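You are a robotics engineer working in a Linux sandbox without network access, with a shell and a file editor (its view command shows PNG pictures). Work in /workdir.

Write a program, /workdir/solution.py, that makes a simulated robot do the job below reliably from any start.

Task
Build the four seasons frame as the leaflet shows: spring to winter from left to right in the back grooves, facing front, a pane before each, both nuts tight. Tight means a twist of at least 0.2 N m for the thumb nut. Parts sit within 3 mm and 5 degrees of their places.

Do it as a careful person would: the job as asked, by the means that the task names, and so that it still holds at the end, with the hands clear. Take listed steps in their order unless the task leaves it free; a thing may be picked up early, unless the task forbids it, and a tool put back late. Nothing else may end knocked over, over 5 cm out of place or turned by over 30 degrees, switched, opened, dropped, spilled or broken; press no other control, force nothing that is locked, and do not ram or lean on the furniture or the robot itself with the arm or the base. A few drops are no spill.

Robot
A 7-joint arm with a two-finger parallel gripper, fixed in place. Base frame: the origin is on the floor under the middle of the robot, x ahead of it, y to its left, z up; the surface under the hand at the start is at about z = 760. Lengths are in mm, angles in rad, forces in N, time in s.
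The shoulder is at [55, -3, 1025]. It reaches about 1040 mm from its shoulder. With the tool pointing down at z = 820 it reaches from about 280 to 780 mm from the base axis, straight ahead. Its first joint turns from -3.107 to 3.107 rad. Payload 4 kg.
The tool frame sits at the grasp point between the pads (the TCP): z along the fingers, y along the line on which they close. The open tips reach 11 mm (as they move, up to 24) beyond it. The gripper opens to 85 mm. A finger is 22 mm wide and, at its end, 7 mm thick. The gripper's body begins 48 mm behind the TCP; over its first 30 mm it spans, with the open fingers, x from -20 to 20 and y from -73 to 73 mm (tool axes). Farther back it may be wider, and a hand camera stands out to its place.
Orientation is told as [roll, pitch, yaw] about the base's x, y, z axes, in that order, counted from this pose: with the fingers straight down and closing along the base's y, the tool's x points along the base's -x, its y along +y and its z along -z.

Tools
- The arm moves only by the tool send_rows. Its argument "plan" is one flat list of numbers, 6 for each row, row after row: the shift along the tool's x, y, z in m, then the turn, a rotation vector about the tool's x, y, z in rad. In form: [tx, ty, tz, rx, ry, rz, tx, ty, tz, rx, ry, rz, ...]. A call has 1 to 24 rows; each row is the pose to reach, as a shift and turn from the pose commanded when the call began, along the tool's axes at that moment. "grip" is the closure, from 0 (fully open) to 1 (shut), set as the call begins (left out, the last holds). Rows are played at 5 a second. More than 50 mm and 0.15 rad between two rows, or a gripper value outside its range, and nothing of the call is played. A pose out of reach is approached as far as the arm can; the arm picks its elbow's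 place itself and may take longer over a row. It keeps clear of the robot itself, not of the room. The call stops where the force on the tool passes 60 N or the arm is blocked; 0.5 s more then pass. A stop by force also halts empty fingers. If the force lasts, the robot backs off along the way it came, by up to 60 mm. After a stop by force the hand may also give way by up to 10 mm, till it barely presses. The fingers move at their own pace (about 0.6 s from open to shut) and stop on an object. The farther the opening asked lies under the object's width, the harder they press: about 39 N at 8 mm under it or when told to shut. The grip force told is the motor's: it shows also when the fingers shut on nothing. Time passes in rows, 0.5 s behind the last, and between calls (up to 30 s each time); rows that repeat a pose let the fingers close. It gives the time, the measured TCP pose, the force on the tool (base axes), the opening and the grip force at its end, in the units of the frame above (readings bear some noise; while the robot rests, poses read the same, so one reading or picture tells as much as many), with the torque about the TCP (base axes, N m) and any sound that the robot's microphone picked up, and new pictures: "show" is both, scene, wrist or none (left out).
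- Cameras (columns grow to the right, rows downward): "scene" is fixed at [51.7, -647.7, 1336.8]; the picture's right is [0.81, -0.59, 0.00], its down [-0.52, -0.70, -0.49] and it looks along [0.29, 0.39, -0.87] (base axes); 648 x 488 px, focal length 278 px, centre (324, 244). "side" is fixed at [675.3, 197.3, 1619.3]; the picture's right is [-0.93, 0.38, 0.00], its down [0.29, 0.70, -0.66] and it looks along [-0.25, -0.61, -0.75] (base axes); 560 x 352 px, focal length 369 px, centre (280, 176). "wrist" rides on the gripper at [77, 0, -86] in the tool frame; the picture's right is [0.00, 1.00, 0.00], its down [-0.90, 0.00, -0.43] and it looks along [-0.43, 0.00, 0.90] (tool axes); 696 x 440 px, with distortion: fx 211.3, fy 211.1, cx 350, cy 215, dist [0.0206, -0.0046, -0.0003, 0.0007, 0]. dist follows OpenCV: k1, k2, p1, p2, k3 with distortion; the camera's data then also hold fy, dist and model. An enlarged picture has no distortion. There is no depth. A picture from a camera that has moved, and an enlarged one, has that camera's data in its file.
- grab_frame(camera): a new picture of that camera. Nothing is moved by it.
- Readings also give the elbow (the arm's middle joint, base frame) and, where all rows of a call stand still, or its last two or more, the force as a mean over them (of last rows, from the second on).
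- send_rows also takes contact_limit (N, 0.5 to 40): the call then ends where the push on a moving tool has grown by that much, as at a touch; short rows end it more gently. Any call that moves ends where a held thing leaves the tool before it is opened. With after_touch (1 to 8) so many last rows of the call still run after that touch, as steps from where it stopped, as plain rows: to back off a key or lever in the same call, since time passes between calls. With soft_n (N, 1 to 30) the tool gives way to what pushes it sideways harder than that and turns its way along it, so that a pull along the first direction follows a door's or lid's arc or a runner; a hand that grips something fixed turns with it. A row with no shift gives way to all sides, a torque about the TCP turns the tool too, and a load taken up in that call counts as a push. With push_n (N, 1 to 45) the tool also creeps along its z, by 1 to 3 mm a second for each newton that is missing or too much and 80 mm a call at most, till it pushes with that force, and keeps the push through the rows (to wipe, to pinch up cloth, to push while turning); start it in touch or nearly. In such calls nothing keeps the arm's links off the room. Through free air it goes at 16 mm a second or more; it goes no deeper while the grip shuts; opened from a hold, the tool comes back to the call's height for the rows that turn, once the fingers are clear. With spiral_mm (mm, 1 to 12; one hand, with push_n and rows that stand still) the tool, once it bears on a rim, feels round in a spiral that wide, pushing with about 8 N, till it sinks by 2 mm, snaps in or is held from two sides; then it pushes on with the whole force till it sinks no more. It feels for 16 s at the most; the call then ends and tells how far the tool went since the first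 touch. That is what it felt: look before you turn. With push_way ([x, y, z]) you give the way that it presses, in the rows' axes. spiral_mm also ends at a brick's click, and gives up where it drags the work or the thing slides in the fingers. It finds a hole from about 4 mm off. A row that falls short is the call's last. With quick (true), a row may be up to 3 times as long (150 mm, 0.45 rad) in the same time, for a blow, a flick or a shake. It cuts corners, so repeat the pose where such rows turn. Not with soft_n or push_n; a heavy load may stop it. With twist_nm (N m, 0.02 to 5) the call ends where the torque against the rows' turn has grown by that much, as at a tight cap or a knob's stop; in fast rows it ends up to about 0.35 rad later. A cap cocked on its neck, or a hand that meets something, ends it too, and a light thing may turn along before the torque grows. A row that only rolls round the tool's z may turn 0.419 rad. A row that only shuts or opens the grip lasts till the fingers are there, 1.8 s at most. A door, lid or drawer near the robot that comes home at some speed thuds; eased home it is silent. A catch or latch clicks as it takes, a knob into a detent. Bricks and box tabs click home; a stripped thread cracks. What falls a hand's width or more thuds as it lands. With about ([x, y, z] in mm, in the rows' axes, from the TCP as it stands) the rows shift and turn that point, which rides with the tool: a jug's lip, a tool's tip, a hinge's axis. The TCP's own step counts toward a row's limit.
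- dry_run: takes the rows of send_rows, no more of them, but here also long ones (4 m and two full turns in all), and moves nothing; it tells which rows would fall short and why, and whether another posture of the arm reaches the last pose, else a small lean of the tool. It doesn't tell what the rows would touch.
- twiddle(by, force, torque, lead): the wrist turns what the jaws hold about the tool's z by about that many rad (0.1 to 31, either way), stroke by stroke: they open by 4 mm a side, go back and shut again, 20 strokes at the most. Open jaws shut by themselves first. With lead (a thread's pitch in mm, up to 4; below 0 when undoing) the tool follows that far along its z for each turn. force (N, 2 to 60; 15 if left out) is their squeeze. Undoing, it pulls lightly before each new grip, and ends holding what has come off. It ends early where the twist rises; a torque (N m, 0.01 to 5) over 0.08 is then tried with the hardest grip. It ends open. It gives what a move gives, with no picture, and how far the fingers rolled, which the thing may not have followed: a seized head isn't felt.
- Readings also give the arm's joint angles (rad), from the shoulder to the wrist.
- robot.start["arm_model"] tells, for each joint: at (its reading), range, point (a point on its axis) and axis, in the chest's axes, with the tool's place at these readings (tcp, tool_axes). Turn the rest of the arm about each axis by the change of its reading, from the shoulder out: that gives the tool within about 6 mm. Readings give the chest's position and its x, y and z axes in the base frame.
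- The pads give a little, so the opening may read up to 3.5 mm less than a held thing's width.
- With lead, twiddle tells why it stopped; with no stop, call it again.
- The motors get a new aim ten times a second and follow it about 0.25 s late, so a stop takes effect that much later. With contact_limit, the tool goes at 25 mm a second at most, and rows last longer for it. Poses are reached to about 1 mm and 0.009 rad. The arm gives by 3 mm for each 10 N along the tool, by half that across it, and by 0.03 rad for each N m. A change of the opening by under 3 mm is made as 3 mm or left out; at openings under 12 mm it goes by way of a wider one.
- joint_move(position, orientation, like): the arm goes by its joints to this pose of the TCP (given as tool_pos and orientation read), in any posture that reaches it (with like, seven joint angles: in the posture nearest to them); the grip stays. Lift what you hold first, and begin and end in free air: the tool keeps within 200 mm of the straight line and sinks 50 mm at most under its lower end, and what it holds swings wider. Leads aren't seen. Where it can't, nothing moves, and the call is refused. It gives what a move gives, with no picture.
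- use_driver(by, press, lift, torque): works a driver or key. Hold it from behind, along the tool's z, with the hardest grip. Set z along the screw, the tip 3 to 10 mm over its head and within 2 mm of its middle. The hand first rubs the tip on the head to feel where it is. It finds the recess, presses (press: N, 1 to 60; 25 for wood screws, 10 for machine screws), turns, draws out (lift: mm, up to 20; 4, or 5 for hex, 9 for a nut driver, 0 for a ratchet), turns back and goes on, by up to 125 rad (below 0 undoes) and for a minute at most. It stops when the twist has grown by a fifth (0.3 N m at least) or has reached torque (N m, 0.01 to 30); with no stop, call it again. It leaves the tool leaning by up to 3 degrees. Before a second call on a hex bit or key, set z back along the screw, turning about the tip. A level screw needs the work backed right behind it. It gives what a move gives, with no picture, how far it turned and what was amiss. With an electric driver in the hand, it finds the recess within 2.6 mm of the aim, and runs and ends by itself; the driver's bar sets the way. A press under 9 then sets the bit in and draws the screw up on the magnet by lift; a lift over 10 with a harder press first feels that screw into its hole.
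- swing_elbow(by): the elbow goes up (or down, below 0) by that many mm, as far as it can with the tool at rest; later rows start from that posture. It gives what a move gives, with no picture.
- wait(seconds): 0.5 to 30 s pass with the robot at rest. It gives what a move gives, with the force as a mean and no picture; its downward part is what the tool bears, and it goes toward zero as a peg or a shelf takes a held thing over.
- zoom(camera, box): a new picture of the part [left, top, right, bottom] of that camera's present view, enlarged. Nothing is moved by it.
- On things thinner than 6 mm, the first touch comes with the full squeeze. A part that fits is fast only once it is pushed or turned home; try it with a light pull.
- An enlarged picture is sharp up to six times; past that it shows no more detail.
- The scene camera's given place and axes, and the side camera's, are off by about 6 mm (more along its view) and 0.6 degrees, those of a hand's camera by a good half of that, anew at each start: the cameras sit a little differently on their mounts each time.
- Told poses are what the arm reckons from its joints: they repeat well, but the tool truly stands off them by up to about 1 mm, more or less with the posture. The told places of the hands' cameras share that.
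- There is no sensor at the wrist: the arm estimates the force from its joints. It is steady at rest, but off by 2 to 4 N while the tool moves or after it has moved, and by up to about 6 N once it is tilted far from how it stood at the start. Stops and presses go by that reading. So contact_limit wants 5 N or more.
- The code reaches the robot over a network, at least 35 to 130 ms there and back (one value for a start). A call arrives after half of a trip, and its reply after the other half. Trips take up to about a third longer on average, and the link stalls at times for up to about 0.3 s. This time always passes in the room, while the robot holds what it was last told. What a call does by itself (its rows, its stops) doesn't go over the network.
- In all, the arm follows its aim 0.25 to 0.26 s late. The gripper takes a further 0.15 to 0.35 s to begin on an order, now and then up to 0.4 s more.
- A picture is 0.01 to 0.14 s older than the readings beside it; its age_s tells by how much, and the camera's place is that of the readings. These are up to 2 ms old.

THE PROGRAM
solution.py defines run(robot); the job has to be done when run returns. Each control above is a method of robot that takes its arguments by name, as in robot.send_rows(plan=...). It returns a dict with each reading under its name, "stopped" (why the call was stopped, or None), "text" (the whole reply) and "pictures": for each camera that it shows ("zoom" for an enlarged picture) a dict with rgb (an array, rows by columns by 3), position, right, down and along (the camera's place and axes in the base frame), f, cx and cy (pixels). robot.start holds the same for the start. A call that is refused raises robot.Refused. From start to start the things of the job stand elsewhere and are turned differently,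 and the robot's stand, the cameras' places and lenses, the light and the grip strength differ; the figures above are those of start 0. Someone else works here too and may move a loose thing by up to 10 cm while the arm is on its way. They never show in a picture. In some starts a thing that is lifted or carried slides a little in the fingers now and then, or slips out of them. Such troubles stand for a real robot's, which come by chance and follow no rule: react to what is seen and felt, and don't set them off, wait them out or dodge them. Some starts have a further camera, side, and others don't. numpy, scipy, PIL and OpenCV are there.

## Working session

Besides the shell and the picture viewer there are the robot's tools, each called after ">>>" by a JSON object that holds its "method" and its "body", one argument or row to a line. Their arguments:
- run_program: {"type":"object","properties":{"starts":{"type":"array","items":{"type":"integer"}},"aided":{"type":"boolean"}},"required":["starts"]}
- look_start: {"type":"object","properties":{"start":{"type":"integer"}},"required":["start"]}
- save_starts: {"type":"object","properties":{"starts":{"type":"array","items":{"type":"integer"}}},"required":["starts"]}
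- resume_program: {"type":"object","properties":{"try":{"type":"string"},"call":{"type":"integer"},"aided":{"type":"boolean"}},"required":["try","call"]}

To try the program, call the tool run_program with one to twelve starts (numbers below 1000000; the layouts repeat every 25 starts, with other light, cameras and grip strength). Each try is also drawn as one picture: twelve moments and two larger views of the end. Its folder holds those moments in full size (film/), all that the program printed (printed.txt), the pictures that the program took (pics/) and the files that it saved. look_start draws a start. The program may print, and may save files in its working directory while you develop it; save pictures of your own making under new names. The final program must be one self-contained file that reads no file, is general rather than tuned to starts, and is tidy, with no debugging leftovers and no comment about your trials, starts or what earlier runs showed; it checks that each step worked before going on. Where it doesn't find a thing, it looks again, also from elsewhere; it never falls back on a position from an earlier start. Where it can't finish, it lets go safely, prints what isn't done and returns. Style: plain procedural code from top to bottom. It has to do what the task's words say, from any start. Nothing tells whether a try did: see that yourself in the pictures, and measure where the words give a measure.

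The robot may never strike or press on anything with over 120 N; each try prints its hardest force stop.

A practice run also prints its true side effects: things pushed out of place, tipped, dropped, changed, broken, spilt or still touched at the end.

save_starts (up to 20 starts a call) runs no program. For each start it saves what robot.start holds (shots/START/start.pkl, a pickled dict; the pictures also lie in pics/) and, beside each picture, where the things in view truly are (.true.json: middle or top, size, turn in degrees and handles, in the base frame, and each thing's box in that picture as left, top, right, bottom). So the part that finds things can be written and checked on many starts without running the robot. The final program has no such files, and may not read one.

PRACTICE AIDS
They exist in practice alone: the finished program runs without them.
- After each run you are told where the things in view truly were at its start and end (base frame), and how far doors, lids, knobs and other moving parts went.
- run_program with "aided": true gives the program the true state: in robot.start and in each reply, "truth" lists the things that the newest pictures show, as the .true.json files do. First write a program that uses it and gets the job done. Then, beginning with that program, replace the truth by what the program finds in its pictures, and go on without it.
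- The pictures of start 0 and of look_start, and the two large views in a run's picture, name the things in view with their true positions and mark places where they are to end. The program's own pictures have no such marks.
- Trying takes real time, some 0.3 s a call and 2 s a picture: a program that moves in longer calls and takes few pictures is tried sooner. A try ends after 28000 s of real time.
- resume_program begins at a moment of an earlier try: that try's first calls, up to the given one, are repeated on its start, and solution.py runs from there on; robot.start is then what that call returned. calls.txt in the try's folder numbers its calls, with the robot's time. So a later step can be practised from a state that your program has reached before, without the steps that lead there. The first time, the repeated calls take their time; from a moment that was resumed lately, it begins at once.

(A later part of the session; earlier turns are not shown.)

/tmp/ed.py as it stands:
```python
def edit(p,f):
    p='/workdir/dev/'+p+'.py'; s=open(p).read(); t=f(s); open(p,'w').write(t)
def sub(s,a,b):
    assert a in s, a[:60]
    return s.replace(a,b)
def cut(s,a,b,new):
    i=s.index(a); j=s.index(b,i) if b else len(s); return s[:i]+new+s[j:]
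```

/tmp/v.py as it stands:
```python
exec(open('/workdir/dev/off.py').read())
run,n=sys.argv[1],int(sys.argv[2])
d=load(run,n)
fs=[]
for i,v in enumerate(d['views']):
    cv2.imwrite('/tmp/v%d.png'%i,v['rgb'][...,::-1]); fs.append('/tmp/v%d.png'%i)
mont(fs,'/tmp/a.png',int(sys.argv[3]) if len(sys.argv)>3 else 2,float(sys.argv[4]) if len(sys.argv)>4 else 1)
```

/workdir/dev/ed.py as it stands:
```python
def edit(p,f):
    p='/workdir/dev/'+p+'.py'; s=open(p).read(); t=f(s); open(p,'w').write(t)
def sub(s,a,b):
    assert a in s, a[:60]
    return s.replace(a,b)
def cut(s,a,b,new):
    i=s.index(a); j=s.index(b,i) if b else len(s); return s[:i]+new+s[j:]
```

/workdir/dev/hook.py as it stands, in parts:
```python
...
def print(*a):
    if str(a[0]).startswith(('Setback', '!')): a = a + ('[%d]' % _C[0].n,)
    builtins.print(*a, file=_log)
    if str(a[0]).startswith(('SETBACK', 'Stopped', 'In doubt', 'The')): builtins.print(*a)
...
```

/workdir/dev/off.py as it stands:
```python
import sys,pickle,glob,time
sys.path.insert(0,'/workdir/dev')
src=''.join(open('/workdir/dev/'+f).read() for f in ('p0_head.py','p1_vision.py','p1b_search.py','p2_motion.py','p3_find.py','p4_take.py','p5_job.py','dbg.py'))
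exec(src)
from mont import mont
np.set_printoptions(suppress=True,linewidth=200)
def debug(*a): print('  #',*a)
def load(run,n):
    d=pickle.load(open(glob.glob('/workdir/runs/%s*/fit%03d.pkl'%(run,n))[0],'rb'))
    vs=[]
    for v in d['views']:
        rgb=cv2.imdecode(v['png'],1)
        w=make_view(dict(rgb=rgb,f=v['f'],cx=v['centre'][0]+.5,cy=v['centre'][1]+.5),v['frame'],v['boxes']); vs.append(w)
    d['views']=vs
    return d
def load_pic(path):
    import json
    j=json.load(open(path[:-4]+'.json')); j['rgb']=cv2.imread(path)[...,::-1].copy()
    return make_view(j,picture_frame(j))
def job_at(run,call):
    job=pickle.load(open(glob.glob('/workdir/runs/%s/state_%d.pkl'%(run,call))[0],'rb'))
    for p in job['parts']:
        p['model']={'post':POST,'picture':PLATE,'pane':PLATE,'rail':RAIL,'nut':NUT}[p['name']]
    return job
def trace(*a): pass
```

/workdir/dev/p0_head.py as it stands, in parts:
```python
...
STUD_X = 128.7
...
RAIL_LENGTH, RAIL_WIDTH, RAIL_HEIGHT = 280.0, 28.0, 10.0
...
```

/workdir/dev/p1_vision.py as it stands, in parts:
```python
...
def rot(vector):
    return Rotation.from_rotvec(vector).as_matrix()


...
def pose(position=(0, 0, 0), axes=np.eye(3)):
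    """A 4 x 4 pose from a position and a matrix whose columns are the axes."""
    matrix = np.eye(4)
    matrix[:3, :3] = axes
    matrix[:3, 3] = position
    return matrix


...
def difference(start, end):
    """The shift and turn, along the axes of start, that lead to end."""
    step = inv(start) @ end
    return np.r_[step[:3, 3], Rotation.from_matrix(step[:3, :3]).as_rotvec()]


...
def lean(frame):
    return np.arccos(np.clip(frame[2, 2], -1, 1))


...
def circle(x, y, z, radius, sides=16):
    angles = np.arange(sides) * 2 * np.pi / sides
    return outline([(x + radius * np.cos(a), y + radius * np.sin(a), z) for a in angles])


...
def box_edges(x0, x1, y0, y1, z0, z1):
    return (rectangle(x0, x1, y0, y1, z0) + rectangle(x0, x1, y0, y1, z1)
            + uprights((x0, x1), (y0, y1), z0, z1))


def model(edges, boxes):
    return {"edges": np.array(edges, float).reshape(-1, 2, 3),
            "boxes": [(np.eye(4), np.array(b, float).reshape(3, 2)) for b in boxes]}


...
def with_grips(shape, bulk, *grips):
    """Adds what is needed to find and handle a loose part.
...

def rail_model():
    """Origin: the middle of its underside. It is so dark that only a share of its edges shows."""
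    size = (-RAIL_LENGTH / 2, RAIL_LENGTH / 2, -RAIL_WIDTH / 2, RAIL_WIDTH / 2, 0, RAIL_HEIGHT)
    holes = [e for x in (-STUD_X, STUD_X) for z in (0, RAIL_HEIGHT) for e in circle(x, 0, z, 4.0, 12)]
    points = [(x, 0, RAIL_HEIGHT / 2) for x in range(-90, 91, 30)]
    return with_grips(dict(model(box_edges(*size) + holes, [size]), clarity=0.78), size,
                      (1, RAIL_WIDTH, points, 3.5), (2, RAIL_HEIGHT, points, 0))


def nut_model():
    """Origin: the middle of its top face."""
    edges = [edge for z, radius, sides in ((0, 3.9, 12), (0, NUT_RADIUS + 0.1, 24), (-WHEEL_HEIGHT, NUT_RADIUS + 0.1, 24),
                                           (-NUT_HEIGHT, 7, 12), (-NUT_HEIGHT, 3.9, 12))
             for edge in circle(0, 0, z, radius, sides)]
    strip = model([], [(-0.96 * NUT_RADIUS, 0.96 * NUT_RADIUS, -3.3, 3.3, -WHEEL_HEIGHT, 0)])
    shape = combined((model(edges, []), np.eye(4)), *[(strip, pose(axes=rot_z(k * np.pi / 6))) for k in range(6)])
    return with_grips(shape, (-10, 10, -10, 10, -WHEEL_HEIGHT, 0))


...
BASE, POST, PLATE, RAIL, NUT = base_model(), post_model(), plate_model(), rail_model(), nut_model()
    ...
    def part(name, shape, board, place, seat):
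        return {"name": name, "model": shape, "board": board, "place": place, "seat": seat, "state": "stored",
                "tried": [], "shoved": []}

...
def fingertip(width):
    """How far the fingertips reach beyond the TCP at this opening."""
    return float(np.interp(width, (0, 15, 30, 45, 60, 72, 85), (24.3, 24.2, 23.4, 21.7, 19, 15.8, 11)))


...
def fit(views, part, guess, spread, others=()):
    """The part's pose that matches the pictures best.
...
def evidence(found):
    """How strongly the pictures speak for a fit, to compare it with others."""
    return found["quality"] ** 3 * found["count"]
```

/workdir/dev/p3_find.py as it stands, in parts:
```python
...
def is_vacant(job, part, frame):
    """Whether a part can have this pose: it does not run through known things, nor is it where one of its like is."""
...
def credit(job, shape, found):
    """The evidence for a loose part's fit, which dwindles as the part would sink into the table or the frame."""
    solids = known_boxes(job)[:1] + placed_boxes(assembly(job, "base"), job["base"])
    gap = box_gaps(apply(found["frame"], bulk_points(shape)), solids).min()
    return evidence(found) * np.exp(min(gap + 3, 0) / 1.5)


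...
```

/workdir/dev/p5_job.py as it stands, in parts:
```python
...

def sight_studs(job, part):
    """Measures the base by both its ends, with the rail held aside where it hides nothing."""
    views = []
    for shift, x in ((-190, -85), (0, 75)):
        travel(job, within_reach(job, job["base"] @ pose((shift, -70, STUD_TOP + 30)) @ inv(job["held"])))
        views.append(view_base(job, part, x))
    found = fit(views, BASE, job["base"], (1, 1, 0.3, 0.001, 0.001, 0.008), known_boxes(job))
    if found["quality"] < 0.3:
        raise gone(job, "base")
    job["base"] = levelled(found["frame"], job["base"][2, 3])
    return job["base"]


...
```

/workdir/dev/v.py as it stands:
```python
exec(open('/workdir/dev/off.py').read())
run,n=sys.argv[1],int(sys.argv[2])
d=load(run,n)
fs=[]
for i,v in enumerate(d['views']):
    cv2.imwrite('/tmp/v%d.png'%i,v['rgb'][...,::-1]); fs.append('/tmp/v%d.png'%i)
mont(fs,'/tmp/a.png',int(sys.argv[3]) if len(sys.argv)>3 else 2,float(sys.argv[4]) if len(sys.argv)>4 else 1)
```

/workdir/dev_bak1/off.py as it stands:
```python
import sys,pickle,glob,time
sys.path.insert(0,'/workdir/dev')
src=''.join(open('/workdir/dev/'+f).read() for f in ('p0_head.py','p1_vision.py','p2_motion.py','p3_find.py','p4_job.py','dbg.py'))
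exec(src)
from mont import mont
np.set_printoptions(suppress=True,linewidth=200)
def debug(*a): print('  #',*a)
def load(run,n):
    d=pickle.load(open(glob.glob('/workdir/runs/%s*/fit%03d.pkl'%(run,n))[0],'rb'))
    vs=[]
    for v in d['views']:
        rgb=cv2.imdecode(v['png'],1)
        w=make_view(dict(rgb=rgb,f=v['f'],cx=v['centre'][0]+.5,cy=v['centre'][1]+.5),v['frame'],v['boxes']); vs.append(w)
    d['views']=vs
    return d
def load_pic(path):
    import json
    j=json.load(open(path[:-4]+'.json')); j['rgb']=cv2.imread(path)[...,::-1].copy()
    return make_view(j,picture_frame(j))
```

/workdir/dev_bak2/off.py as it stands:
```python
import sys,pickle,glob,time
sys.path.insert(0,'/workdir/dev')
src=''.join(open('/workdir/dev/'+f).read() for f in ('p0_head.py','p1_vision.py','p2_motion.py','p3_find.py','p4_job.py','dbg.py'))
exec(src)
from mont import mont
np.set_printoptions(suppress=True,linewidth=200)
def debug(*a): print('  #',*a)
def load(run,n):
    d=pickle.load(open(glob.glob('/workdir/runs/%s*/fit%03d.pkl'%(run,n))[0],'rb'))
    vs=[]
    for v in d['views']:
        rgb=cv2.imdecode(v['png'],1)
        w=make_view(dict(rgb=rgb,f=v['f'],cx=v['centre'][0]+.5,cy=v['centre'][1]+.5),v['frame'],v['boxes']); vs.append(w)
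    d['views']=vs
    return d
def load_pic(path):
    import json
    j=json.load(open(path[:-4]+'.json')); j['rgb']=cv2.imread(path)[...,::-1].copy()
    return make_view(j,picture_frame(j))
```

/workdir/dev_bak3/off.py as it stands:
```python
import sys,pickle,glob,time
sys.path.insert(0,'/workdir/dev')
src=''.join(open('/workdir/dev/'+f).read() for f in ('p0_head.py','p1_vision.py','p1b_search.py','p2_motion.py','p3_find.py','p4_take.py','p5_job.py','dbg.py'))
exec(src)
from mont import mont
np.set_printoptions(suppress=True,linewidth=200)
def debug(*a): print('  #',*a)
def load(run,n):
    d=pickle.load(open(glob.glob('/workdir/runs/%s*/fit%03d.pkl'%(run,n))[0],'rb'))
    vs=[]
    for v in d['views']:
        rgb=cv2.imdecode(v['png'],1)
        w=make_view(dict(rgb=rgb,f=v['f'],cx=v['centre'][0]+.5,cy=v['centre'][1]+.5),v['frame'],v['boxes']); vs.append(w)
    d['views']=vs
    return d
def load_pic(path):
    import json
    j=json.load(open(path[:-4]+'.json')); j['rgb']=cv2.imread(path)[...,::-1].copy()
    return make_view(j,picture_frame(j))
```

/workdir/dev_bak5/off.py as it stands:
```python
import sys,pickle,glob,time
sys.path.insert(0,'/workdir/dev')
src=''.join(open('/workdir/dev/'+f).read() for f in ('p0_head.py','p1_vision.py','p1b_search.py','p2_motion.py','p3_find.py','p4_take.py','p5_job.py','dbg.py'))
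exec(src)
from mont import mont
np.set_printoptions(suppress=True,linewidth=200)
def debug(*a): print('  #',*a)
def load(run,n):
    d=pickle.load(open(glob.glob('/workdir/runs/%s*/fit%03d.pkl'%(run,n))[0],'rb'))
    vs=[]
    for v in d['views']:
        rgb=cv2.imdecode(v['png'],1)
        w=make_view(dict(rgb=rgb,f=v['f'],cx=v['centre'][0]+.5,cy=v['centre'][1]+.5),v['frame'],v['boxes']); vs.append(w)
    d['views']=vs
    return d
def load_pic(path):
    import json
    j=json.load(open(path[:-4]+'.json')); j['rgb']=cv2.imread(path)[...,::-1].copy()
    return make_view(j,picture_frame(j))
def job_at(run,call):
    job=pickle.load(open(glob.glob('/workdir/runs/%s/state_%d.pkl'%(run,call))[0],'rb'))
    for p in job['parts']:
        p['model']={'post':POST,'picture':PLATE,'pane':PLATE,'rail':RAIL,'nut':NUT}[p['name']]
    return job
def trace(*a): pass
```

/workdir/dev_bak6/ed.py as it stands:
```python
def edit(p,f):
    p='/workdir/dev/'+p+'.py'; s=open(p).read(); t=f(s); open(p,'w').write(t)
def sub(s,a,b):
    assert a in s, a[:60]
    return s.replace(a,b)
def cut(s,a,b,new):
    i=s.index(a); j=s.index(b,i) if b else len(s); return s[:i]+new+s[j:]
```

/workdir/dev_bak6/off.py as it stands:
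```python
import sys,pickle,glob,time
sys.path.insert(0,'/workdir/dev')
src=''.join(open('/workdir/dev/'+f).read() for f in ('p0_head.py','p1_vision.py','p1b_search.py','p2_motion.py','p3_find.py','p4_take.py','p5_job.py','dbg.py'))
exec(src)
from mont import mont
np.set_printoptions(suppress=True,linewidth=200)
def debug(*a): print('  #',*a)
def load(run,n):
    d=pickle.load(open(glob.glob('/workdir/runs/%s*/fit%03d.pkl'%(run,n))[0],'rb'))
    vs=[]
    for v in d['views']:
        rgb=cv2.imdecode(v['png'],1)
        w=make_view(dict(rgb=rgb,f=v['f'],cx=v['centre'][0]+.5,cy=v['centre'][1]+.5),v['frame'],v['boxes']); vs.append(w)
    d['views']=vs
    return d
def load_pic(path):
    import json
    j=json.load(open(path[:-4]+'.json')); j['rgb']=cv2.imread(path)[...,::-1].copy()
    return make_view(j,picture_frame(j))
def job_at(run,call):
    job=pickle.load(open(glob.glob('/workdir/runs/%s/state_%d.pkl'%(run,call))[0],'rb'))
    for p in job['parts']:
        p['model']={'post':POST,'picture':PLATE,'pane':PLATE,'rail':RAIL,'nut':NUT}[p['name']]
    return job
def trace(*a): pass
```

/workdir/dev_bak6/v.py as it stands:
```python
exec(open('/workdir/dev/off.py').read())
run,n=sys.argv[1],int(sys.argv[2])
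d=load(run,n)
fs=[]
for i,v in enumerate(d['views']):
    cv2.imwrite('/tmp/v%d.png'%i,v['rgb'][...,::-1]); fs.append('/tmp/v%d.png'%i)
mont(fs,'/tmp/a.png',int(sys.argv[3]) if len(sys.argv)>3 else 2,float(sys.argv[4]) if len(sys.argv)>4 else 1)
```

```bash
cd /workdir; python3 - <<'EOF'
import glob,re
n=0
for d in sorted(glob.glob('runs/02[6789]_*')):
    L=open(d+'/log.txt').read().split('\n')
    for i,l in enumerate(L):
        m=re.search(r'# touch (\S+)',l)
        if m:
            n+=1
            if abs(float(m[1]))>4:
                print(d[5:],m[1],re.sub(' +',' ',L[i+1])[:40],re.sub(' +',' ',L[i+1]).split(' d ')[-1],re.sub(' +',' ',L[i+2])[9:])
print(n)
EOF
```

```text
026_start109 -6.39  fit034 measure_held q=0.43 n=81 [ 0. 0. [-0.4 -0.1 0. -0.1 -0.1 0. ] ('summer picture', array([-1.3, 0.7, 0. ]), -135.0, 0)
026_start109 -9.66  fit059 measure_held q=0.39 n=83 [ 0.8 0 [ 0.5 -0.2 -0. 0. -0.1 0.1] ('clear pane', array([-0.2, 1. , 0.2]), -135.0, 1)
026_start109 -15.45  fit069 measure_held q=0.45 n=94 [-0.4 0 [-0.1 -0.1 0. -0. -0.1 0.2] ('clear pane', array([-0.6, 0.3, 0. ]), -135.0, 0)
026_start110 -12.3  fit058 measure_held q=0.48 n=57 [-0.1 - [-0.2 0.1 -0. -0. -0.3 -0. ] ('winter picture', array([ 0.1, -1. , -0.3]), -135.0, 1)
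026_start114 -11.1  fit026 measure_held q=0.56 n=80 [-11.4  [ 0.1 0.1 0.1 -0. -1.2 -0. ] ('frame post', array([-0. , 0.5, 0.2]), -135.0, 1)
026_start218 -5.37  fit093 measure_held q=0.65 n=143 [55.1  [-0.2 -0.2 -0.7 0.6 -0.1 -0.3] ('winter picture', array([0.2, 1.2, 0.3]), -136.0, 180)
026_start220 -16.84  fit044 measure_held q=0.48 n=72 [ 0.4 - [ 0.5 0.1 -0. -0.1 0.1 -0. ] ('spring picture', array([ 0.2, 0.2, -0.8]), -135.0, 0)
026_start220 -5.37  fit064 measure_held q=0.48 n=68 [ 5.7 - [ 0.1 0.1 -0. 0. -0. 0.3] ('clear pane', array([ 1.1, 0.2, -0.1]), -135.0, 1)
026_start223 -4.56  fit137 measure_held q=0.49 n=65 [-0.2 - [ 0. 0.1 -0. -0.1 0.4 0.1] ('summer picture', array([ 0.6, 0.5, -0.9]), -135.0, 0)
026_start229 -4.96  fit082 measure_held q=0.46 n=72 [-0.3 0 [-0. -0. -0. 0. -0.1 0.1] ('summer picture', array([ 0.2, -0.7, -0.6]), -135.0, 0)
027_start109 -12.7  fit040 measure_held q=0.47 n=94 [ 0.8 0 [ 0.5 -0. -0. 0.1 0.3 0.2] ('summer picture', array([-0.4, 0. , -0.2]), -135.0, 0)
027_start109 -19.09  fit151 measure_held q=0.45 n=95 [ 0.4 0 [ 0.5 -0.1 -0. -0.1 0.1 -0.1] ('clear pane', array([-0.7, 0.3, -1. ]), 45.0, 0)
027_start110 -17.6  fit064 measure_held q=0.55 n=74 [ -3.2  [-0.2 -0.1 -0.1 -0.1 0.5 0.1] ('frame post', array([-1.1, 0.2, -0. ]), -135.0, 0)
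027_start114 -4.6  fit412 measure_held q=0.55 n=64 [ 1.8 - [ 1.9 0.4 0. 0. -1.1 -0.3] ('autumn picture', array([-0.9, -0.6, -0.3]), 44.0, 179)
027_start231 -14.57  fit182 measure_held q=0.12 n=14 [ 6.9 7 [ 0. -0.1 -0.8 -0. -0.6 -0. ] ('summer picture', array([ 7.1, -9.2, -2. ]), -135.0, 90)
027_start232 -6.53  fit143 measure_held q=0.28 n=129 [-70.4 [ 0.3 0.1 -2.5 1.2 0.2 0.1] ('clear pane', array([0.1, 5.8, 0.8]), -63.0, 84)
027_start233 -4.5  fit103 measure_held q=0.55 n=70 [ 0.2 0 [ 0.2 -0.1 -0. -0. 0.1 0.2] ('summer picture', array([-0.2, -0.4, -0.5]), -135.0, 0)
027_start233 -5.89  fit220 measure_held q=0.41 n=159 [-28.1 [ 0.1 4.2 0.2 2.5 0.2 -0.1] ('clear pane', array([-0.7, -0.1, -0.9]), -135.0, 2)
027_start235 -4.41  fit156 measure_held q=0.61 n=112 [-16.8 [-0.7 0.1 0. -0. 1.8 -0.1] ('clear pane', array([-0.3, 0.4, -0.2]), -136.0, 178)
027_start237 -5.0  fit016 measure_held q=0.63 n=82 [ 0.2 0 [-0.2 -0. -0.1 0.1 0.3 0. ] ('frame post', array([-0.2, -0.7, 0.5]), -135.0, 0)
028_start302 -15.12  fit059 measure_held q=0.52 n=69 [-0.3 0 [-0.2 -0.3 0. 0. -0. 0.4] ('clear pane', array([-1.1, 0.2, -0.9]), -135.0, 1)
028_start304 -19.93  fit047 measure_held q=0.57 n=75 [-0. -0 [ 0.1 0.1 -0. 0. 0.3 -0.1] ('autumn picture', array([-0.1, 0.5, -0.7]), -135.0, 0)
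028_start305 -6.31  fit106 measure_held q=0.28 n=64 [-30.2  [-0.2 0.1 0. -0. 1.1 0.1] ('top rail', array([-1.5, 0.2, 4.8]), 135.0, 23)
028_start305 -6.38  fit172 measure_held q=0.36 n=61 [-57.7  [-2.3 0.2 0.1 -0. 1.5 -0. ] ('top rail', array([-0.2, -0.2, 5.9]), -44.0, 23)
028_start305 -6.3  fit238 measure_held q=0.43 n=62 [-60.4  [ 0.3 0.1 0. -0. -3.3 -0.6] ('top rail', array([ 0.6, -0.4, 5.2]), -45.0, 24)
028_start306 -20.04  fit032 measure_held q=0.48 n=75 [ 1.1 0 [ 0. -0. -0. -0.2 0.3 0.1] ('summer picture', array([-0.6, -0.6, -0.6]), -135.0, 1)
028_start306 -5.01  fit057 measure_held q=0.60 n=53 [ 0.4 - [ 0.5 0.6 -0. -0.1 -0.1 -0.1] ('clear pane', array([-0.9, -0.4, 0.1]), -135.0, 0)
028_start308 -17.89  fit026 measure_held q=0.44 n=77 [ 1.7 0 [ 1.3 0. -0.1 -0.1 -0.7 0.1] ('frame post', array([-1.6, -0.2, -0.7]), -135.0, 0)
028_start308 -7.31  fit166 measure_held q=0.29 n=52 [-55.5  [-4.9 0. 0.2 -0. 1.7 -0. ] ('top rail', array([-0.1, -1. , 5.6]), 132.0, 25)
028_start308 -7.93  fit234 measure_held q=0.25 n=44 [59.8 - [-0. -0.3 0. 0. -0.8 -0.1] ('top rail', array([ 0.6, -0.6, 6.9]), 132.0, 30)
028_start308 -6.79  fit302 measure_held q=0.41 n=70 [-60.8  [ 1.2 0.2 -0. -0. 1.7 0.1] ('top rail', array([ 0.1, -1.2, 5.3]), -48.0, 23)
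028_start308 -7.96  fit370 measure_held q=0.23 n=44 [59.7 - [ 0. -0.5 0. 0. -0.2 0.1] ('top rail', array([10.2, -1.4, 6.5]), -48.0, 30)
028_start308 -7.01  fit442 measure_held q=0.26 n=68 [-31.7  [ 1.3 -0.5 0.1 0.1 -3. 0.4] ('top rail', array([-4.3, -0.2, 5.2]), 132.0, 23)
028_start308 -6.56  fit510 measure_held q=0.22 n=60 [-56.7  [-2.8 0.1 0.1 -0. 1.7 -0.1] ('top rail', array([-7.9, -0.6, 5.5]), -48.0, 25)
028_start308 -6.92  fit576 measure_held q=0.35 n=66 [-59.6  [-0.3 -0.2 0. 0. 1.6 -0. ] ('top rail', array([-0.1, -0.9, 5. ]), -49.0, 23)
028_start308 -6.87  fit642 measure_held q=0.34 n=48 [29.8 - [ 0. 0.3 0. -0. -3.5 -0.3] ('top rail', array([ 2.5, -1.4, 4.4]), -48.0, 23)
028_start309 -4.5  fit016 measure_held q=0.67 n=81 [-0.8 - [-0.8 0.1 -0.1 -0.1 0.5 0.2] ('frame post', array([-0.3, 0.4, 0.4]), -135.0, 0)
028_start309 -4.2  fit042 measure_held q=0.49 n=72 [ 0.4 - [-0.2 0.1 0. -0.1 0.1 0.3] ('spring picture', array([ 0.3, -0.2, -0. ]), -135.0, 0)
028_start310 -6.86  fit052 measure_held q=0.55 n=79 [ 0.4 0 [ 0.6 -0.2 -0. -0. -0.1 -0.5] ('clear pane', array([-0.3, 0.5, 0. ]), -135.0, 0)
029_start308 -17.67  fit037 measure_held q=0.44 n=60 [ 0.3 - [ 0.2 0. -0. -0.1 0.2 -0. ] ('winter picture', array([ 2. , -0.7, 0.1]), -135.0, 1)
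029_start310 -15.3  fit032 measure_held q=0.47 n=78 [ 0. 0. [ 0.3 -0.1 -0. -0.1 0.1 -0.2] ('summer picture', array([-0.3, 0.2, -0.8]), -135.0, 0)
029_start310 -4.31  fit037 measure_held q=0.45 n=78 [-0.3 0 [ 0.1 -0.2 -0. -0. 0.1 -0.4] ('winter picture', array([-0.1, 0.1, -1. ]), -135.0, 0)
029_start310 -4.22  fit047 measure_held q=0.59 n=64 [ 0.1 0 [-0. -0.4 -0. 0. 0.1 -0.1] ('autumn picture', array([-0.2, -0.3, 0. ]), -135.0, 0)
029_start317 -4.56  fit026 measure_held q=0.23 n=54 [-23.1  [-2.2 -0.4 -0.1 0.1 -4.2 -0.1] ('frame post', array([-5.4, -0.9, 1. ]), 137.0, 11)
029_start318 -6.71  fit034 measure_held q=0.39 n=72 [-0.6 0 [-0.2 -0. 0. -0. 0.2 -0. ] ('summer picture', array([-0.1, 0.8, -0. ]), -135.0, 0)
664
```

```bash
cd /workdir; grep -v -E "search_around|matches|listcomp|sight_assembly|ranked" runs/028_start305/log.txt | sed -n '/fit070/,/fit140/p' | sed -E 's/ +/ /g' | cut -c1-170 | head -50; python3 dev/v.py 028_start305 106
```

```text
(no output)
```

View /tmp/a.png

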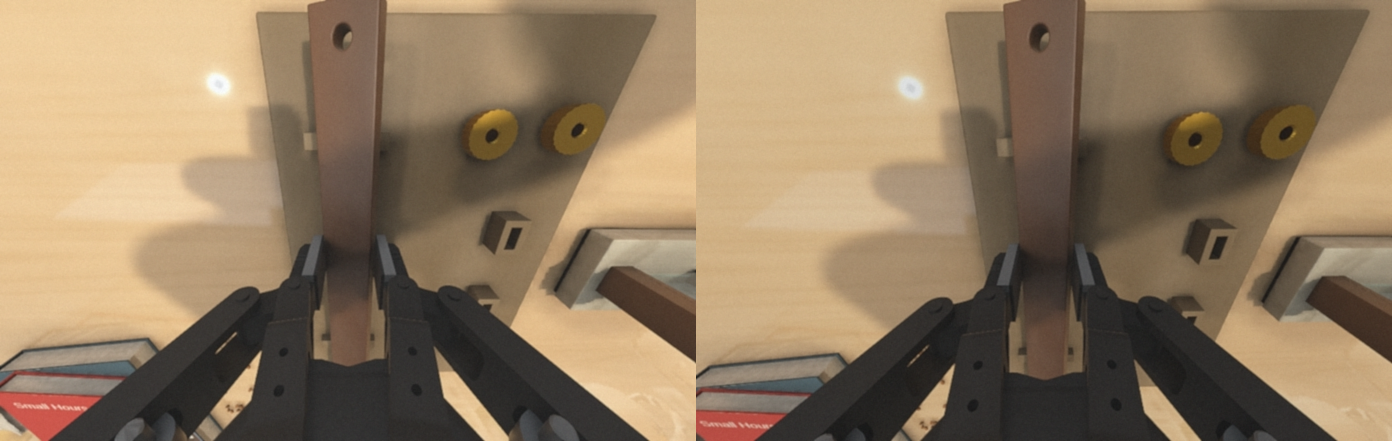

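```bash
cd /workdir; grep -v -E "search_around|matches|listcomp|sight_assembly|ranked" runs/028_start305/log.txt | sed -n '/fit072/,/fit138/p' | sed -E 's/ +/ /g' | cut -c1-170 | head -50
```

```text
 fit072 lay_rail q=0.76 n=35 [-38.4 -0.3 22.3] yaw 0.1 lean 179.3 d [ 0.3 0.3 -0.7 -0. 0.7 -0.1]
 # truth ('top rail', array([-0.9, -0.2, 1.2]), -135.0, 0)
 aligned t=442 [ 0.9 -0.4 111.4 0.1 0.1 0.1] F [0.0, 2.2, -1.5] w 28.1
 home t=446 [ 0.2 -0.2 86.7 -0.1 0.2 -0. ] F [0.6, 2.0, 2.1] w 28.1
 fit074 looks_seated q=0.34 n=53 [ 399.6 -435.1 867.3] yaw -135.0 lean 0.3 d [-0. -0.1 -0.7 -0.3 0.2 0.1]
 # seated [-0.002 -0.135 -0.682 -0.005 0.003 0.001] ('top rail', array([-0.3, 0.1, 0. ]), -135.0, 0) 
== checkpoint call 309 t 448.9 bbbbbbbbbbblss
 fit105 match_loose q=0.47 n=258 [ 402.2 -435. 869.7] yaw 44.9 lean 22.8 d [-0.1 0. -0. 0.1 0. -0. ]
 # best 0.47 259 27.1
 # found rail ('top rail', array([-1.6, 0.2, -1.4]), -135.0, 0)
 # plan 28.0 336 -1.2 0.0
 # regrasp 28.0 tool z [-0. 0.39 -0.92] rest [[0.0, 0.0, 1.0], [327.6, -5.8, -4.0]] [-0. 0. -1.]
 gripped t=476 [-30.4 0.2 19.6 0.1 179.9 0.1] F [0.9, 0.6, -2.2] w 29.6
 [485 s, call 323] stopped in row 10: the force on the tool changed by as much as was asked; the commanded pose now lies on the row's line, as far along as the
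 # touch -6.31
 fit106 measure_held q=0.28 n=64 [-30.2 0.1 25.9] yaw 179.9 lean 179.0 d [-0.2 0.1 0. -0. 1.1 0.1]
 # truth ('top rail', array([-1.5, 0.2, 4.8]), 135.0, 23)
 [490 s, call 328] stopped in row 7: the force on the tool changed by as much as was asked; the commanded pose now lies on the row's line, as far along as the 
 down t=492 [-0.1 0.8 0.8 -0. -0.1 -0.2] F [0.5, 1.7, -0.9] w 29.6
== checkpoint call 333 t 495.9 bbbbbbbbbbblss
 fit137 match_loose q=0.43 n=235 [ 164. -660.7 785.4] yaw -44.7 lean 176.3 d [-0. -0. -0.1 -0.1 0.1 -0. ]
 # best 0.44 235 19.4
 # found rail ('top rail', array([ 0.2, -0.5, 0.7]), 135.0, 0)
 gripped t=524 [ -38.4 0.5 21. -176.5 -0.3 -0.2] F [-1.2, 1.3, -0.6] w 28.1
 fit138 lay_rail q=0.73 n=35 [-38.5 -0.3 21.1] yaw -0.1 lean 178.9 d [-0.1 0.3 -0.1 -0. 0.9 0.1]
```

```bash
cd /workdir; python3 dev/v.py 028_start305 105; cat > /tmp/q.py <<'EOF'
exec(open('/workdir/dev/off.py').read())
job=job_at('028_start305',309); D=load('028_start305',105); part=job['parts'][11]
for g in (job['base']@part['seat'],D['frame']):
  for s in (0.25,1):
    f=fit(D['views'],RAIL,g,np.array(D['spread'])*3*s,D['others'])
    print(round(f['quality'],2),f['count'],(difference(job['base']@part['seat'],f['frame'])*[1,1,1,57,57,57]).round(1),round(np.degrees(lean(f['frame']))),credit(job,RAIL,f),evidence(f),is_vacant(job,part,f['frame']))
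EOF
python3 /tmp/q.py
```

```text
0.47 248 [-0.3  0.1 -1.2  0.2  0.  -0. ] 0 25.508594774760056 25.508594774760056 True
0.53 242 [-0.3 -0.2 -1.3 -3.3  0.1 -0. ] 3 35.055849087279185 35.055849087279185 True
0.6 258 [ -1.9   1.7   1.7   0.1 -35.4 175.5] 23 56.88211443342566 56.88211443342566 True
0.6 258 [ -1.8   1.7   1.7   0.1 -35.4 175.5] 23 56.8320274000924 56.8320274000924 True
```

View /tmp/a.png

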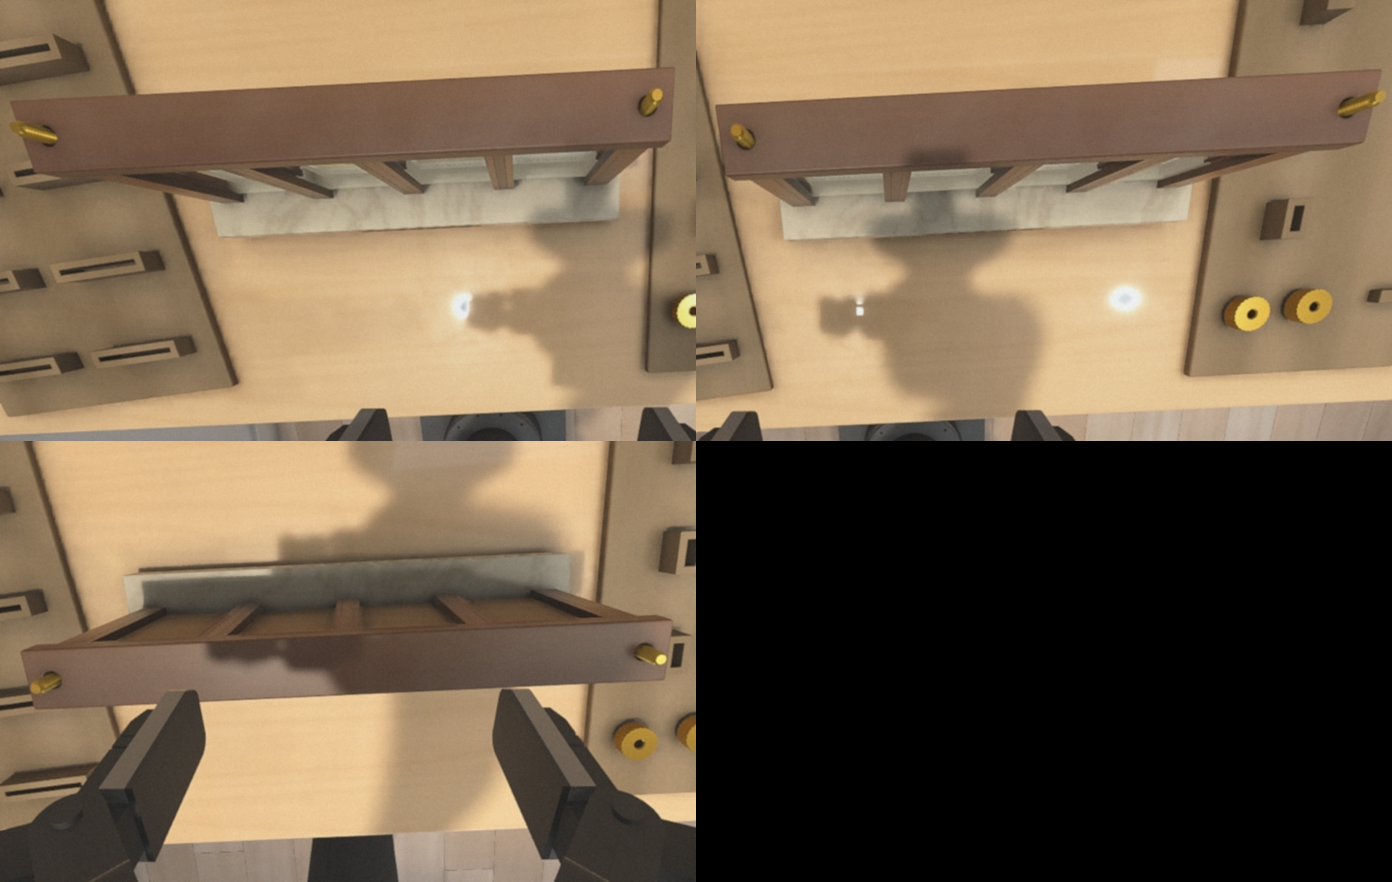

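```bash
cd /workdir; cat > /tmp/q.py <<'EOF'
exec(open('/workdir/dev/off.py').read())
import re
def rm(a,b,c,top=10):
    size=(-140+c,140-c,-14+a,14-a,b,top-b)
    holes = [e for x in (-STUD_X, STUD_X) for z in (0, top) for e in circle(x, 0, z, 4.0, 12)]
    return dict(RAIL,**model(box_edges(*size)+holes,[size]))
V=[(0,0,0),(.2,.2,.2),(.35,.35,.35),(.5,.5,.5),(.1,.5,.1),(.2,.4,.2)]
cases=[]
for d in sorted(glob.glob('runs/02[678]_*')):
    L=open(d+'/log.txt').read().split('\n');k=0
    for i,l in enumerate(L):
        if 'found rail' in l and k<3:
            k+=1
            n=[re.search(r'fit(\d+) (match_loose|sight_loose)',x) for x in L[:i]]; n=[m for m in n if m][-1]
            cases.append((d[5:],int(n[1]),re.sub(' +',' ',l)[34:]))
for run,n,t in cases:
    D=load(run,n); out=[]
    for v in V:
        M=rm(*v); mid=pose((0,0,5))
        F=[fit(D['views'],M,D['frame']@mid@pose(axes=rot((r,0,0)))@inv(mid),(1.5,1.5,1.5,.08,.004,.004),D['others']) for r in (-.4,0,.4)]
        f=max(F,key=evidence); out.append('%.2f/%3d'%(f['quality'],np.degrees(lean(f['frame']))))
    print(run,n,'  '.join(out),t,flush=True)
EOF
python3 /tmp/q.py
```

```text
026_start109 85 0.57/  0  0.63/  0  0.62/  1  0.62/  2  0.62/  0  0.63/  0  0. , -0.1, 0.7]), -35.0, 0)
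026_start109 97 0.55/  5  0.63/  0  0.63/  0  0.63/  3  0.61/  0  0.62/  0  0.3, -0.5, 0.7]), -35.0, 0)
026_start109 117 0.77/  4  0.80/  1  0.87/  0  0.71/  0  0.72/  3  0.78/  1 -0.5, -0.2, -0.7]), -142.0, 0)
026_start218 166 0.53/175  0.64/175  0.61/175  0.53/175  0.64/175  0.65/175 -0. , 1. , 1.1]), -135.0, 4)
026_start220 85 0.51/  2  0.53/  1  0.56/  0  0.56/  0  0.52/  2  0.54/  1  0.3, -0.1, 0.6]), -42.0, 0)
026_start220 97 0.64/  7  0.67/  5  0.67/  5  0.64/  5  0.65/  5  0.67/  5 -0.5, 0. , 1.2]), -68.0, 6)
026_start228 139 0.51/  0  0.63/  1  0.65/  0  0.59/  0  0.61/  4  0.63/  1 0.5, 0.6, 0.9]), -135.0, 0)
027_start109 172 0.73/  4  0.82/  2  0.80/  3  0.69/  1  0.80/  3  0.82/  2  0.4, 0.3, -0.7]), -135.0, 0)
027_start109 184 0.70/  4  0.83/  3  0.78/  2  0.68/  2  0.81/  4  0.83/  3 -0.3, 0.4, -1.2]), -135.0, 0)
027_start110 236 0.62/173  0.62/174  0.59/174  0.58/173  0.63/174  0.62/174 0.2, 0.3, 0.3]), -84.0, 5)
027_start230 201 0.81/177  0.91/177  0.90/177  0.84/176  0.90/176  0.92/176 -0.2, 0. , 0. ]), -123.0, 0)
027_start230 205 0.60/  1  0.70/  3  0.77/  4  0.79/  3  0.67/  5  0.69/  4 0.1, 0.1, 0.2]), -45.0, 0)
027_start231 379 0.55/  2  0.57/  0  0.57/  0  0.55/  0  0.56/  1  0.57/  0 -0.7, -0.8, 1. ]), -43.0, 0)
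027_start231 391 0.49/170  0.51/171  0.50/171  0.49/172  0.50/171  0.50/171  0.2, -0.4, 1. ]), -99.0, 170)
027_start231 413 0.48/  3  0.48/  2  0.47/  1  0.47/  2  0.49/  3  0.48/  2 -0.3, -1.1, 2. ]), -43.0, 180)
027_start233 243 0.68/121  0.73/123  0.82/124  0.87/124  0.86/123  0.83/123 -0. , -0.1, 0.2]), -92.0, 57)
027_start233 259 0.54/  3  0.57/  2  0.55/  0  0.57/  4  0.56/  3  0.56/  2  0.3, -0.3, -0. ]), 136.0, 180)
027_start236 164 0.69/  6  0.69/  1  0.69/  2  0.62/  2  0.70/  6  0.68/  1 -0.5, 0.1, 2.8]), -110.0, 2)
027_start237 206 0.64/  6  0.78/  1  0.79/  3  0.67/  2  0.75/  2  0.74/  2 0.3, 0.1, 0. ]), -137.0, 180)
027_start237 218 0.61/164  0.80/178  0.79/176  0.66/178  0.78/177  0.78/178 0.5, 0.1, 0. ]), -137.0, 180)
027_start237 230 0.60/164  0.76/177  0.75/175  0.64/178  0.72/177  0.74/177 
028_start305 105 0.60/ 22  0.64/  1  0.66/  0  0.62/  0  0.61/  2  0.64/  1 -1.6, 0.2, -1.4]), -135.0, 0)
028_start305 137 0.56/176  0.57/178  0.55/179  0.53/178  0.57/176  0.57/177  0.2, -0.5, 0.7]), 135.0, 0)
028_start305 171 0.65/ 22  0.67/  1  0.68/  0  0.63/  0  0.64/ 23  0.67/  1 -2.2, 0.5, -1.3]), 45.0, 0)
028_start307 127 0.54/  5  0.54/  2  0.53/  1  0.52/  1  0.55/  5  0.54/  2 1.1, 0.4, 1.3]), -51.0, 0)
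028_start308 129 0.50/  4  0.52/  2  0.53/  0  0.52/  1  0.51/  3  0.53/  2  1. , 2. , -0.4]), -48.0, 0)
028_start308 165 0.60/ 24  0.61/ 25  0.61/  4  0.58/  4  0.64/ 25  0.63/ 25 -5. , 1.2, -2. ]), -136.0, 4)
028_start308 197 0.58/175  0.58/177  0.55/178  0.51/179  0.59/176  0.58/177 -1.3, -0.9, 0.2]), 132.0, 0)
```

```bash
cd /workdir; cat > /tmp/e.py <<'EOF'
exec(open('/workdir/dev/ed.py').read())
def f(s):
    s=cut(s,'def rail_model','def nut_model','''def rail_model():
    """Origin: the middle of its underside. Its edges are rounded, and so dark that only a share of them shows."""
    size = np.array([-RAIL_LENGTH / 2, RAIL_LENGTH / 2, -RAIL_WIDTH / 2, RAIL_WIDTH / 2, 0, RAIL_HEIGHT])
    holes = [e for x in (-STUD_X, STUD_X) for z in (0, RAIL_HEIGHT) for e in circle(x, 0, z, 4.0, 12)]
    shape = model(box_edges(*(size + (0.33, -0.33) * 3)) + holes, [size])
    points = [(x, 0, RAIL_HEIGHT / 2) for x in range(-90, 91, 30)]
    return with_grips(dict(shape, clarity=0.8), size, (1, RAIL_WIDTH, points, 3.5), (2, RAIL_HEIGHT, points, 0))


''')
    return s
edit('p1_vision',f)
EOF
python3 /tmp/e.py; cat > /tmp/q.py <<'EOF'
exec(open('/workdir/dev/off.py').read())
import re
S=(3,.4,2,.006,.02,.002)
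def end(w,z): return model([((55,y,z),(138,y,z)) for y in (-w,w)]+[((126+w,-13,z),(126+w,13,z))],[])
for d in sorted(glob.glob('runs/028_*'))+sorted(glob.glob('runs/029_*')):
    L=open(d+'/log.txt').read().split('\n'); k=0
    for i,l in enumerate(L):
        m=re.search(r'fit(\d+) lay_rail',l) or (re.search(r'fit(\d+) measure_rail',l) if 'sight_studs' in L[i-1] else None)
        if m and k<3:
            k+=1
            D=load(d[5:],int(m[1])); pads=pose((0,0,fingertip(28)-8)); V=D['views']; END=end(13.7,9.7)
            G=[pads@pose((0,0,s2),rot((0,s,0)))@inv(pads)@D['guess'] for s in (-.2,0,.2) for s2 in (0,8)]
            F=[fit(V,END,fit(V,END,g,(5,.6,4,.002,.08,.002))['frame'],S) for g in G]; f=max(F,key=evidence)
            a=fit(V,RAIL,D['guess'],S); b=fit(V,RAIL,f['frame'],S)
            sh=lambda f:'%s q%.2f'%((difference(D['guess'],f['frame'])*[1,1,1,57.3,57.3,57.3]).round(1)[[0,2,4]],f.get('quality',0))
            t=[x for x in L[i:] if 'top rail' in x][0]
            print(re.sub(' +',' ',' '.join((d[-3:],m[1],sh(a),'|',sh(f),'|',sh(b),'|| old',sh(D)[:-6],t[t.index('array')+6:]))))
EOF
python3 /tmp/q.py
```

```text
300 075 [ 0.9 0.3 -0.3] q0.88 | [ 0.7 -0.4 -0.3] q0.83 | [ 0.9 -0.2 -0.5] q0.89 || old [ 1.4 -1.5 0.6] [-0.7, 0. , 1.4]), -135.0, 0)
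301 072 [ 0.2 0.6 -0.5] q0.87 | [-0.1 0.7 -0.3] q0.80 | [ 0. 1. -0.6] q0.88 || old [ 1. -0.6 0.6] [-1.7, 0. , 0.7]), -135.0, 0)
302 074 [ 0.3 -0.4 0.3] q0.63 | [ 0.4 -3.3 -1.7] q0.73 | [ 0.8 -4.8 -0.6] q0.75 || old [ 0.5 -1.9 0.4] [-0.7, 0.6, 1.8]), -135.0, 0)
303 072 [ 0.3 -1.2 1. ] q0.87 | [-0.6 1.4 -0.1] q0.81 | [ 0.1 -0.1 1.2] q0.81 || old [-0.1 -0.3 0.4] [-0.8, -0.2, 0.3]), -135.0, 1)
304 072 [ 0.3 0.3 -0.3] q0.74 | [-0.1 0.6 -0.3] q0.77 | [ 0.1 0.9 -0.5] q0.82 || old [ 0.6 -0.7 0.6] [0.1, 0.4, 0.9]), -135.0, 0)
305 072 [ 0.5 -1.4 1.1] q0.87 | [0. 1.5 0.5] q0.85 | [0.4 0. 1.7] q0.87 || old [ 0.3 -0.7 0.7] [-0.9, -0.2, 1.2]), -135.0, 0)
305 138 [ 0.1 -1.4 1.1] q0.90 | [-0.4 3.2 1.3] q0.82 | [-0.1 1.8 2.4] q0.93 || old [-0.1 -0.1 0.9] [-0.3, -0.2, 0.6]), 45.0, 0)
305 204 [ 0.4 -1.4 1.1] q0.85 | [-0.1 2.3 0.9] q0.83 | [0.3 0.8 2.1] q0.87 || old [ 0.2 -0.3 0.9] [-0.5, -0.2, 0.2]), -134.0, 0)
306 072 [ 0.4 0.1 -0. ] q0.69 | [ 0.6 -1.1 -0.6] q0.82 | [ 0.9 -2.9 0.8] q0.89 || old [ 0.3 -1.9 0.4] [-0.1, -0.2, 1.6]), -134.0, 0)
307 128 [ 0.8 0.3 -0.2] q0.55 | [ 0.5 0.9 -0.1] q0.79 | [ 1. -0.6 1.1] q0.73 || old [ 0.9 -0.6 0.6] [-1.2, 0.3, 1.8]), -135.0, 1)
308 130 [ 0. 0.3 -0.3] q0.62 | [0.1 6.9 3.2] q0.74 | [0.3 5.6 4.2] q0.86 || old [ 0.4 -1.2 0.6] [-0. , -0.7, 1.4]), -135.0, 0)
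308 132 [-0.4 -0.5 0.4] q0.60 | [-2.4 6.3 1.2] q0.66 | [-1. 5.6 1.8] q0.52 || old [-0.5 -1.3 2. ] [0.9, 0.2, 6.1]), -136.0, 4)
308 198 [-0.7 -0. 0. ] q0.57 | [-0.7 -0.2 -0.5] q0.79 | [-0.3 -1.6 0.6] q0.91 || old [-0.4 -1.2 0.3] [-0.4, -0.2, 0.9]), 45.0, 0)
309 072 [-0.1 1.9 -1.5] q0.94 | [ 3.6 -16.5 -12.8] q0.89 | [ 3.7 -18.2 -11.6] q0.97 || old [ 0. 1.3 -1.2] [ 1.5, -0.6, -18. ]), -135.0, 13)
309 074 [-0.4 0.3 -0.2] q0.69 | [ 1.7 -14.7 -7. ] q0.87 | [ 1.9 -16.3 -5.7] q0.95 || old [ 0.1 -1.6 -0. ] [ -0. , -0.7, -13.6]), -136.0, 7)
309 076 [-1.1 -0.8 0.6] q0.50 | [-0.1 -9.2 -0.7] q0.84 | [ 0.3 -10.8 0.5] q0.87 || old [-0. -5.9 2.1] [-0.4, -1.2, -3.7]), -136.0, 5)
310 072 [ 0.8 -0.5 0.4] q1.04 | [ 0.3 2.2 -1.2] q0.80 | [0.6 0.5 0.1] q0.97 || old [ 0.6 0.2 -0.9] [-0.2, -0. , -3.9]), -135.0, 4)
311 077 [ 1.6 0.5 -0.4] q0.88 | [0.9 1.6 0.2] q0.83 | [ 1.2 2. -0.2] q0.91 || old [ 1.5 -0.7 0.4] [-0.6, 0.6, 0.7]), -135.0, 0)
109 197 [ 0.1 -1.6 1.3] q0.81 | [-0.5 -0.8 -0.3] q0.88 | [ 0.1 -2.4 1. ] q0.83 || old [-0.1 -1.8 0.6] [-0.5, -0. , 1.9]), -135.0, 0)
308 073 [-1.1 0. -0. ] q0.62 | [-1.1 3.2 1.1] q0.81 | [-0.8 1.8 2.2] q0.72 || old [-0.8 -0.1 0.7] [ 0.8, -0.8, 0.4]), -135.0, 0)
309 073 [ 0.8 -1.3 1. ] q0.93 | [ 0.2 0.3 -0.2] q0.89 | [ 0.8 -1.2 0.9] q0.91 || old [ 0.6 -1. 0.4] [-1.2, -0.6, 1.6]), -135.0, 0)
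310 073 [ 1.1 -1.5 1.2] q0.81 | [0.4 2.9 1. ] q0.89 | [0.9 1.3 2.3] q0.79 || old [ 0.6 -0.7 0.2] [ 0.2, -0.2, 0.3]), -135.0, 0)
312 117 [ 0. 0.2 -0.1] q0.77 | [-0. 0.3 0.1] q0.80 | [ 0. 0.4 -0. ] q0.76 || old [ 0.9 -1.7 0.6] [-1.1, 0.5, 2.1]), -135.0, 0)
313 073 [-0.5 0.3 -0.3] q0.79 | [-1.3 1.1 0.1] q0.78 | [-0.9 1.4 -0.1] q0.85 || old [ 0.5 -1.4 0.3] [-1. , 0.4, 2.4]), -135.0, 0)
314 073 [ 0.1 0.4 -0.4] q0.80 | [0.3 8.1 3.5] q0.65 | [-0.4 8.5 3. ] q0.67 || old [ 1.5 -1.1 0.6] [-1.3, -1.1, -5.9]), -135.0, 0)
314 088 [ 0.3 0.2 -0.2] q0.36 | [ -0.9 -10.7 -8.3] q0.73 | [ -1.1 -10.4 -8.6] q0.71 || old [ 0.7 0.3 -1.1] [-0.4, -0.2, 3. ]), -134.0, 8)
314 103 [-1.6 -0.3 0.2] q0.84 | [-1.5 4.7 3.2] q0.73 | [-1.7 5. 2.9] q0.79 || old [-0.7 -0.7 1.9] [-1.4, -0.4, 2.5]), -135.0, 4)
315 129 [-0.6 -0.3 0.2] q0.81 | [-0.5 -2.3 -3.1] q0.85 | [-0.4 -3.5 -2.1] q0.73 || old [-0.5 -1.6 -1.4] [-0.4, -1.2, -1.5]), -135.0, 3)
316 073 [ 0.2 -1.2 0.9] q0.63 | [-0.4 3.8 1.3] q0.78 | [-0.2 3.6 1.5] q0.57 || old [-0.1 0. 0.7] [-0.3, -0.6, -2.5]), -135.0, 0)
317 222 [ 0.1 0.2 -0.2] q0.82 | [-0.8 2.9 1.1] q0.76 | [-0.3 3.2 0.9] q0.83 || old [ 0.7 -0.5 0.9] [-0.5, 0.3, -1.6]), -135.0, 0)
318 075 [ 0.1 0.4 -0.3] q0.80 | [-0.1 0.2 -0.1] q0.86 | [ 0.7 -1.2 1.1] q0.70 || old [ 0.5 -1.4 0.5] [0. , 0.1, 1.4]), -135.0, 1)
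319 073 [-1.3 0.2 -0.2] q0.84 | [-1.9 1.3 -0.1] q0.78 | [-1.6 1.4 -0.2] q0.85 || old [-1.1 -0.3 0.7] [0.6, 0.7, 0.9]), -135.0, 1)
```

```bash
cd /workdir; cat > /tmp/q.py <<'EOF'
exec(open('/workdir/dev/off.py').read())
ims=[load(r,n)['views'][0]['rgb'] for r,n in (('029_start314',73),('029_start308',73),('029_start316',73),('029_start309',73))]
cv2.imwrite('/tmp/a.png',np.vstack([np.hstack(ims[:2]),np.hstack(ims[2:])])[...,::-1])
EOF
python3 /tmp/q.py
```

```text
(no output)
```

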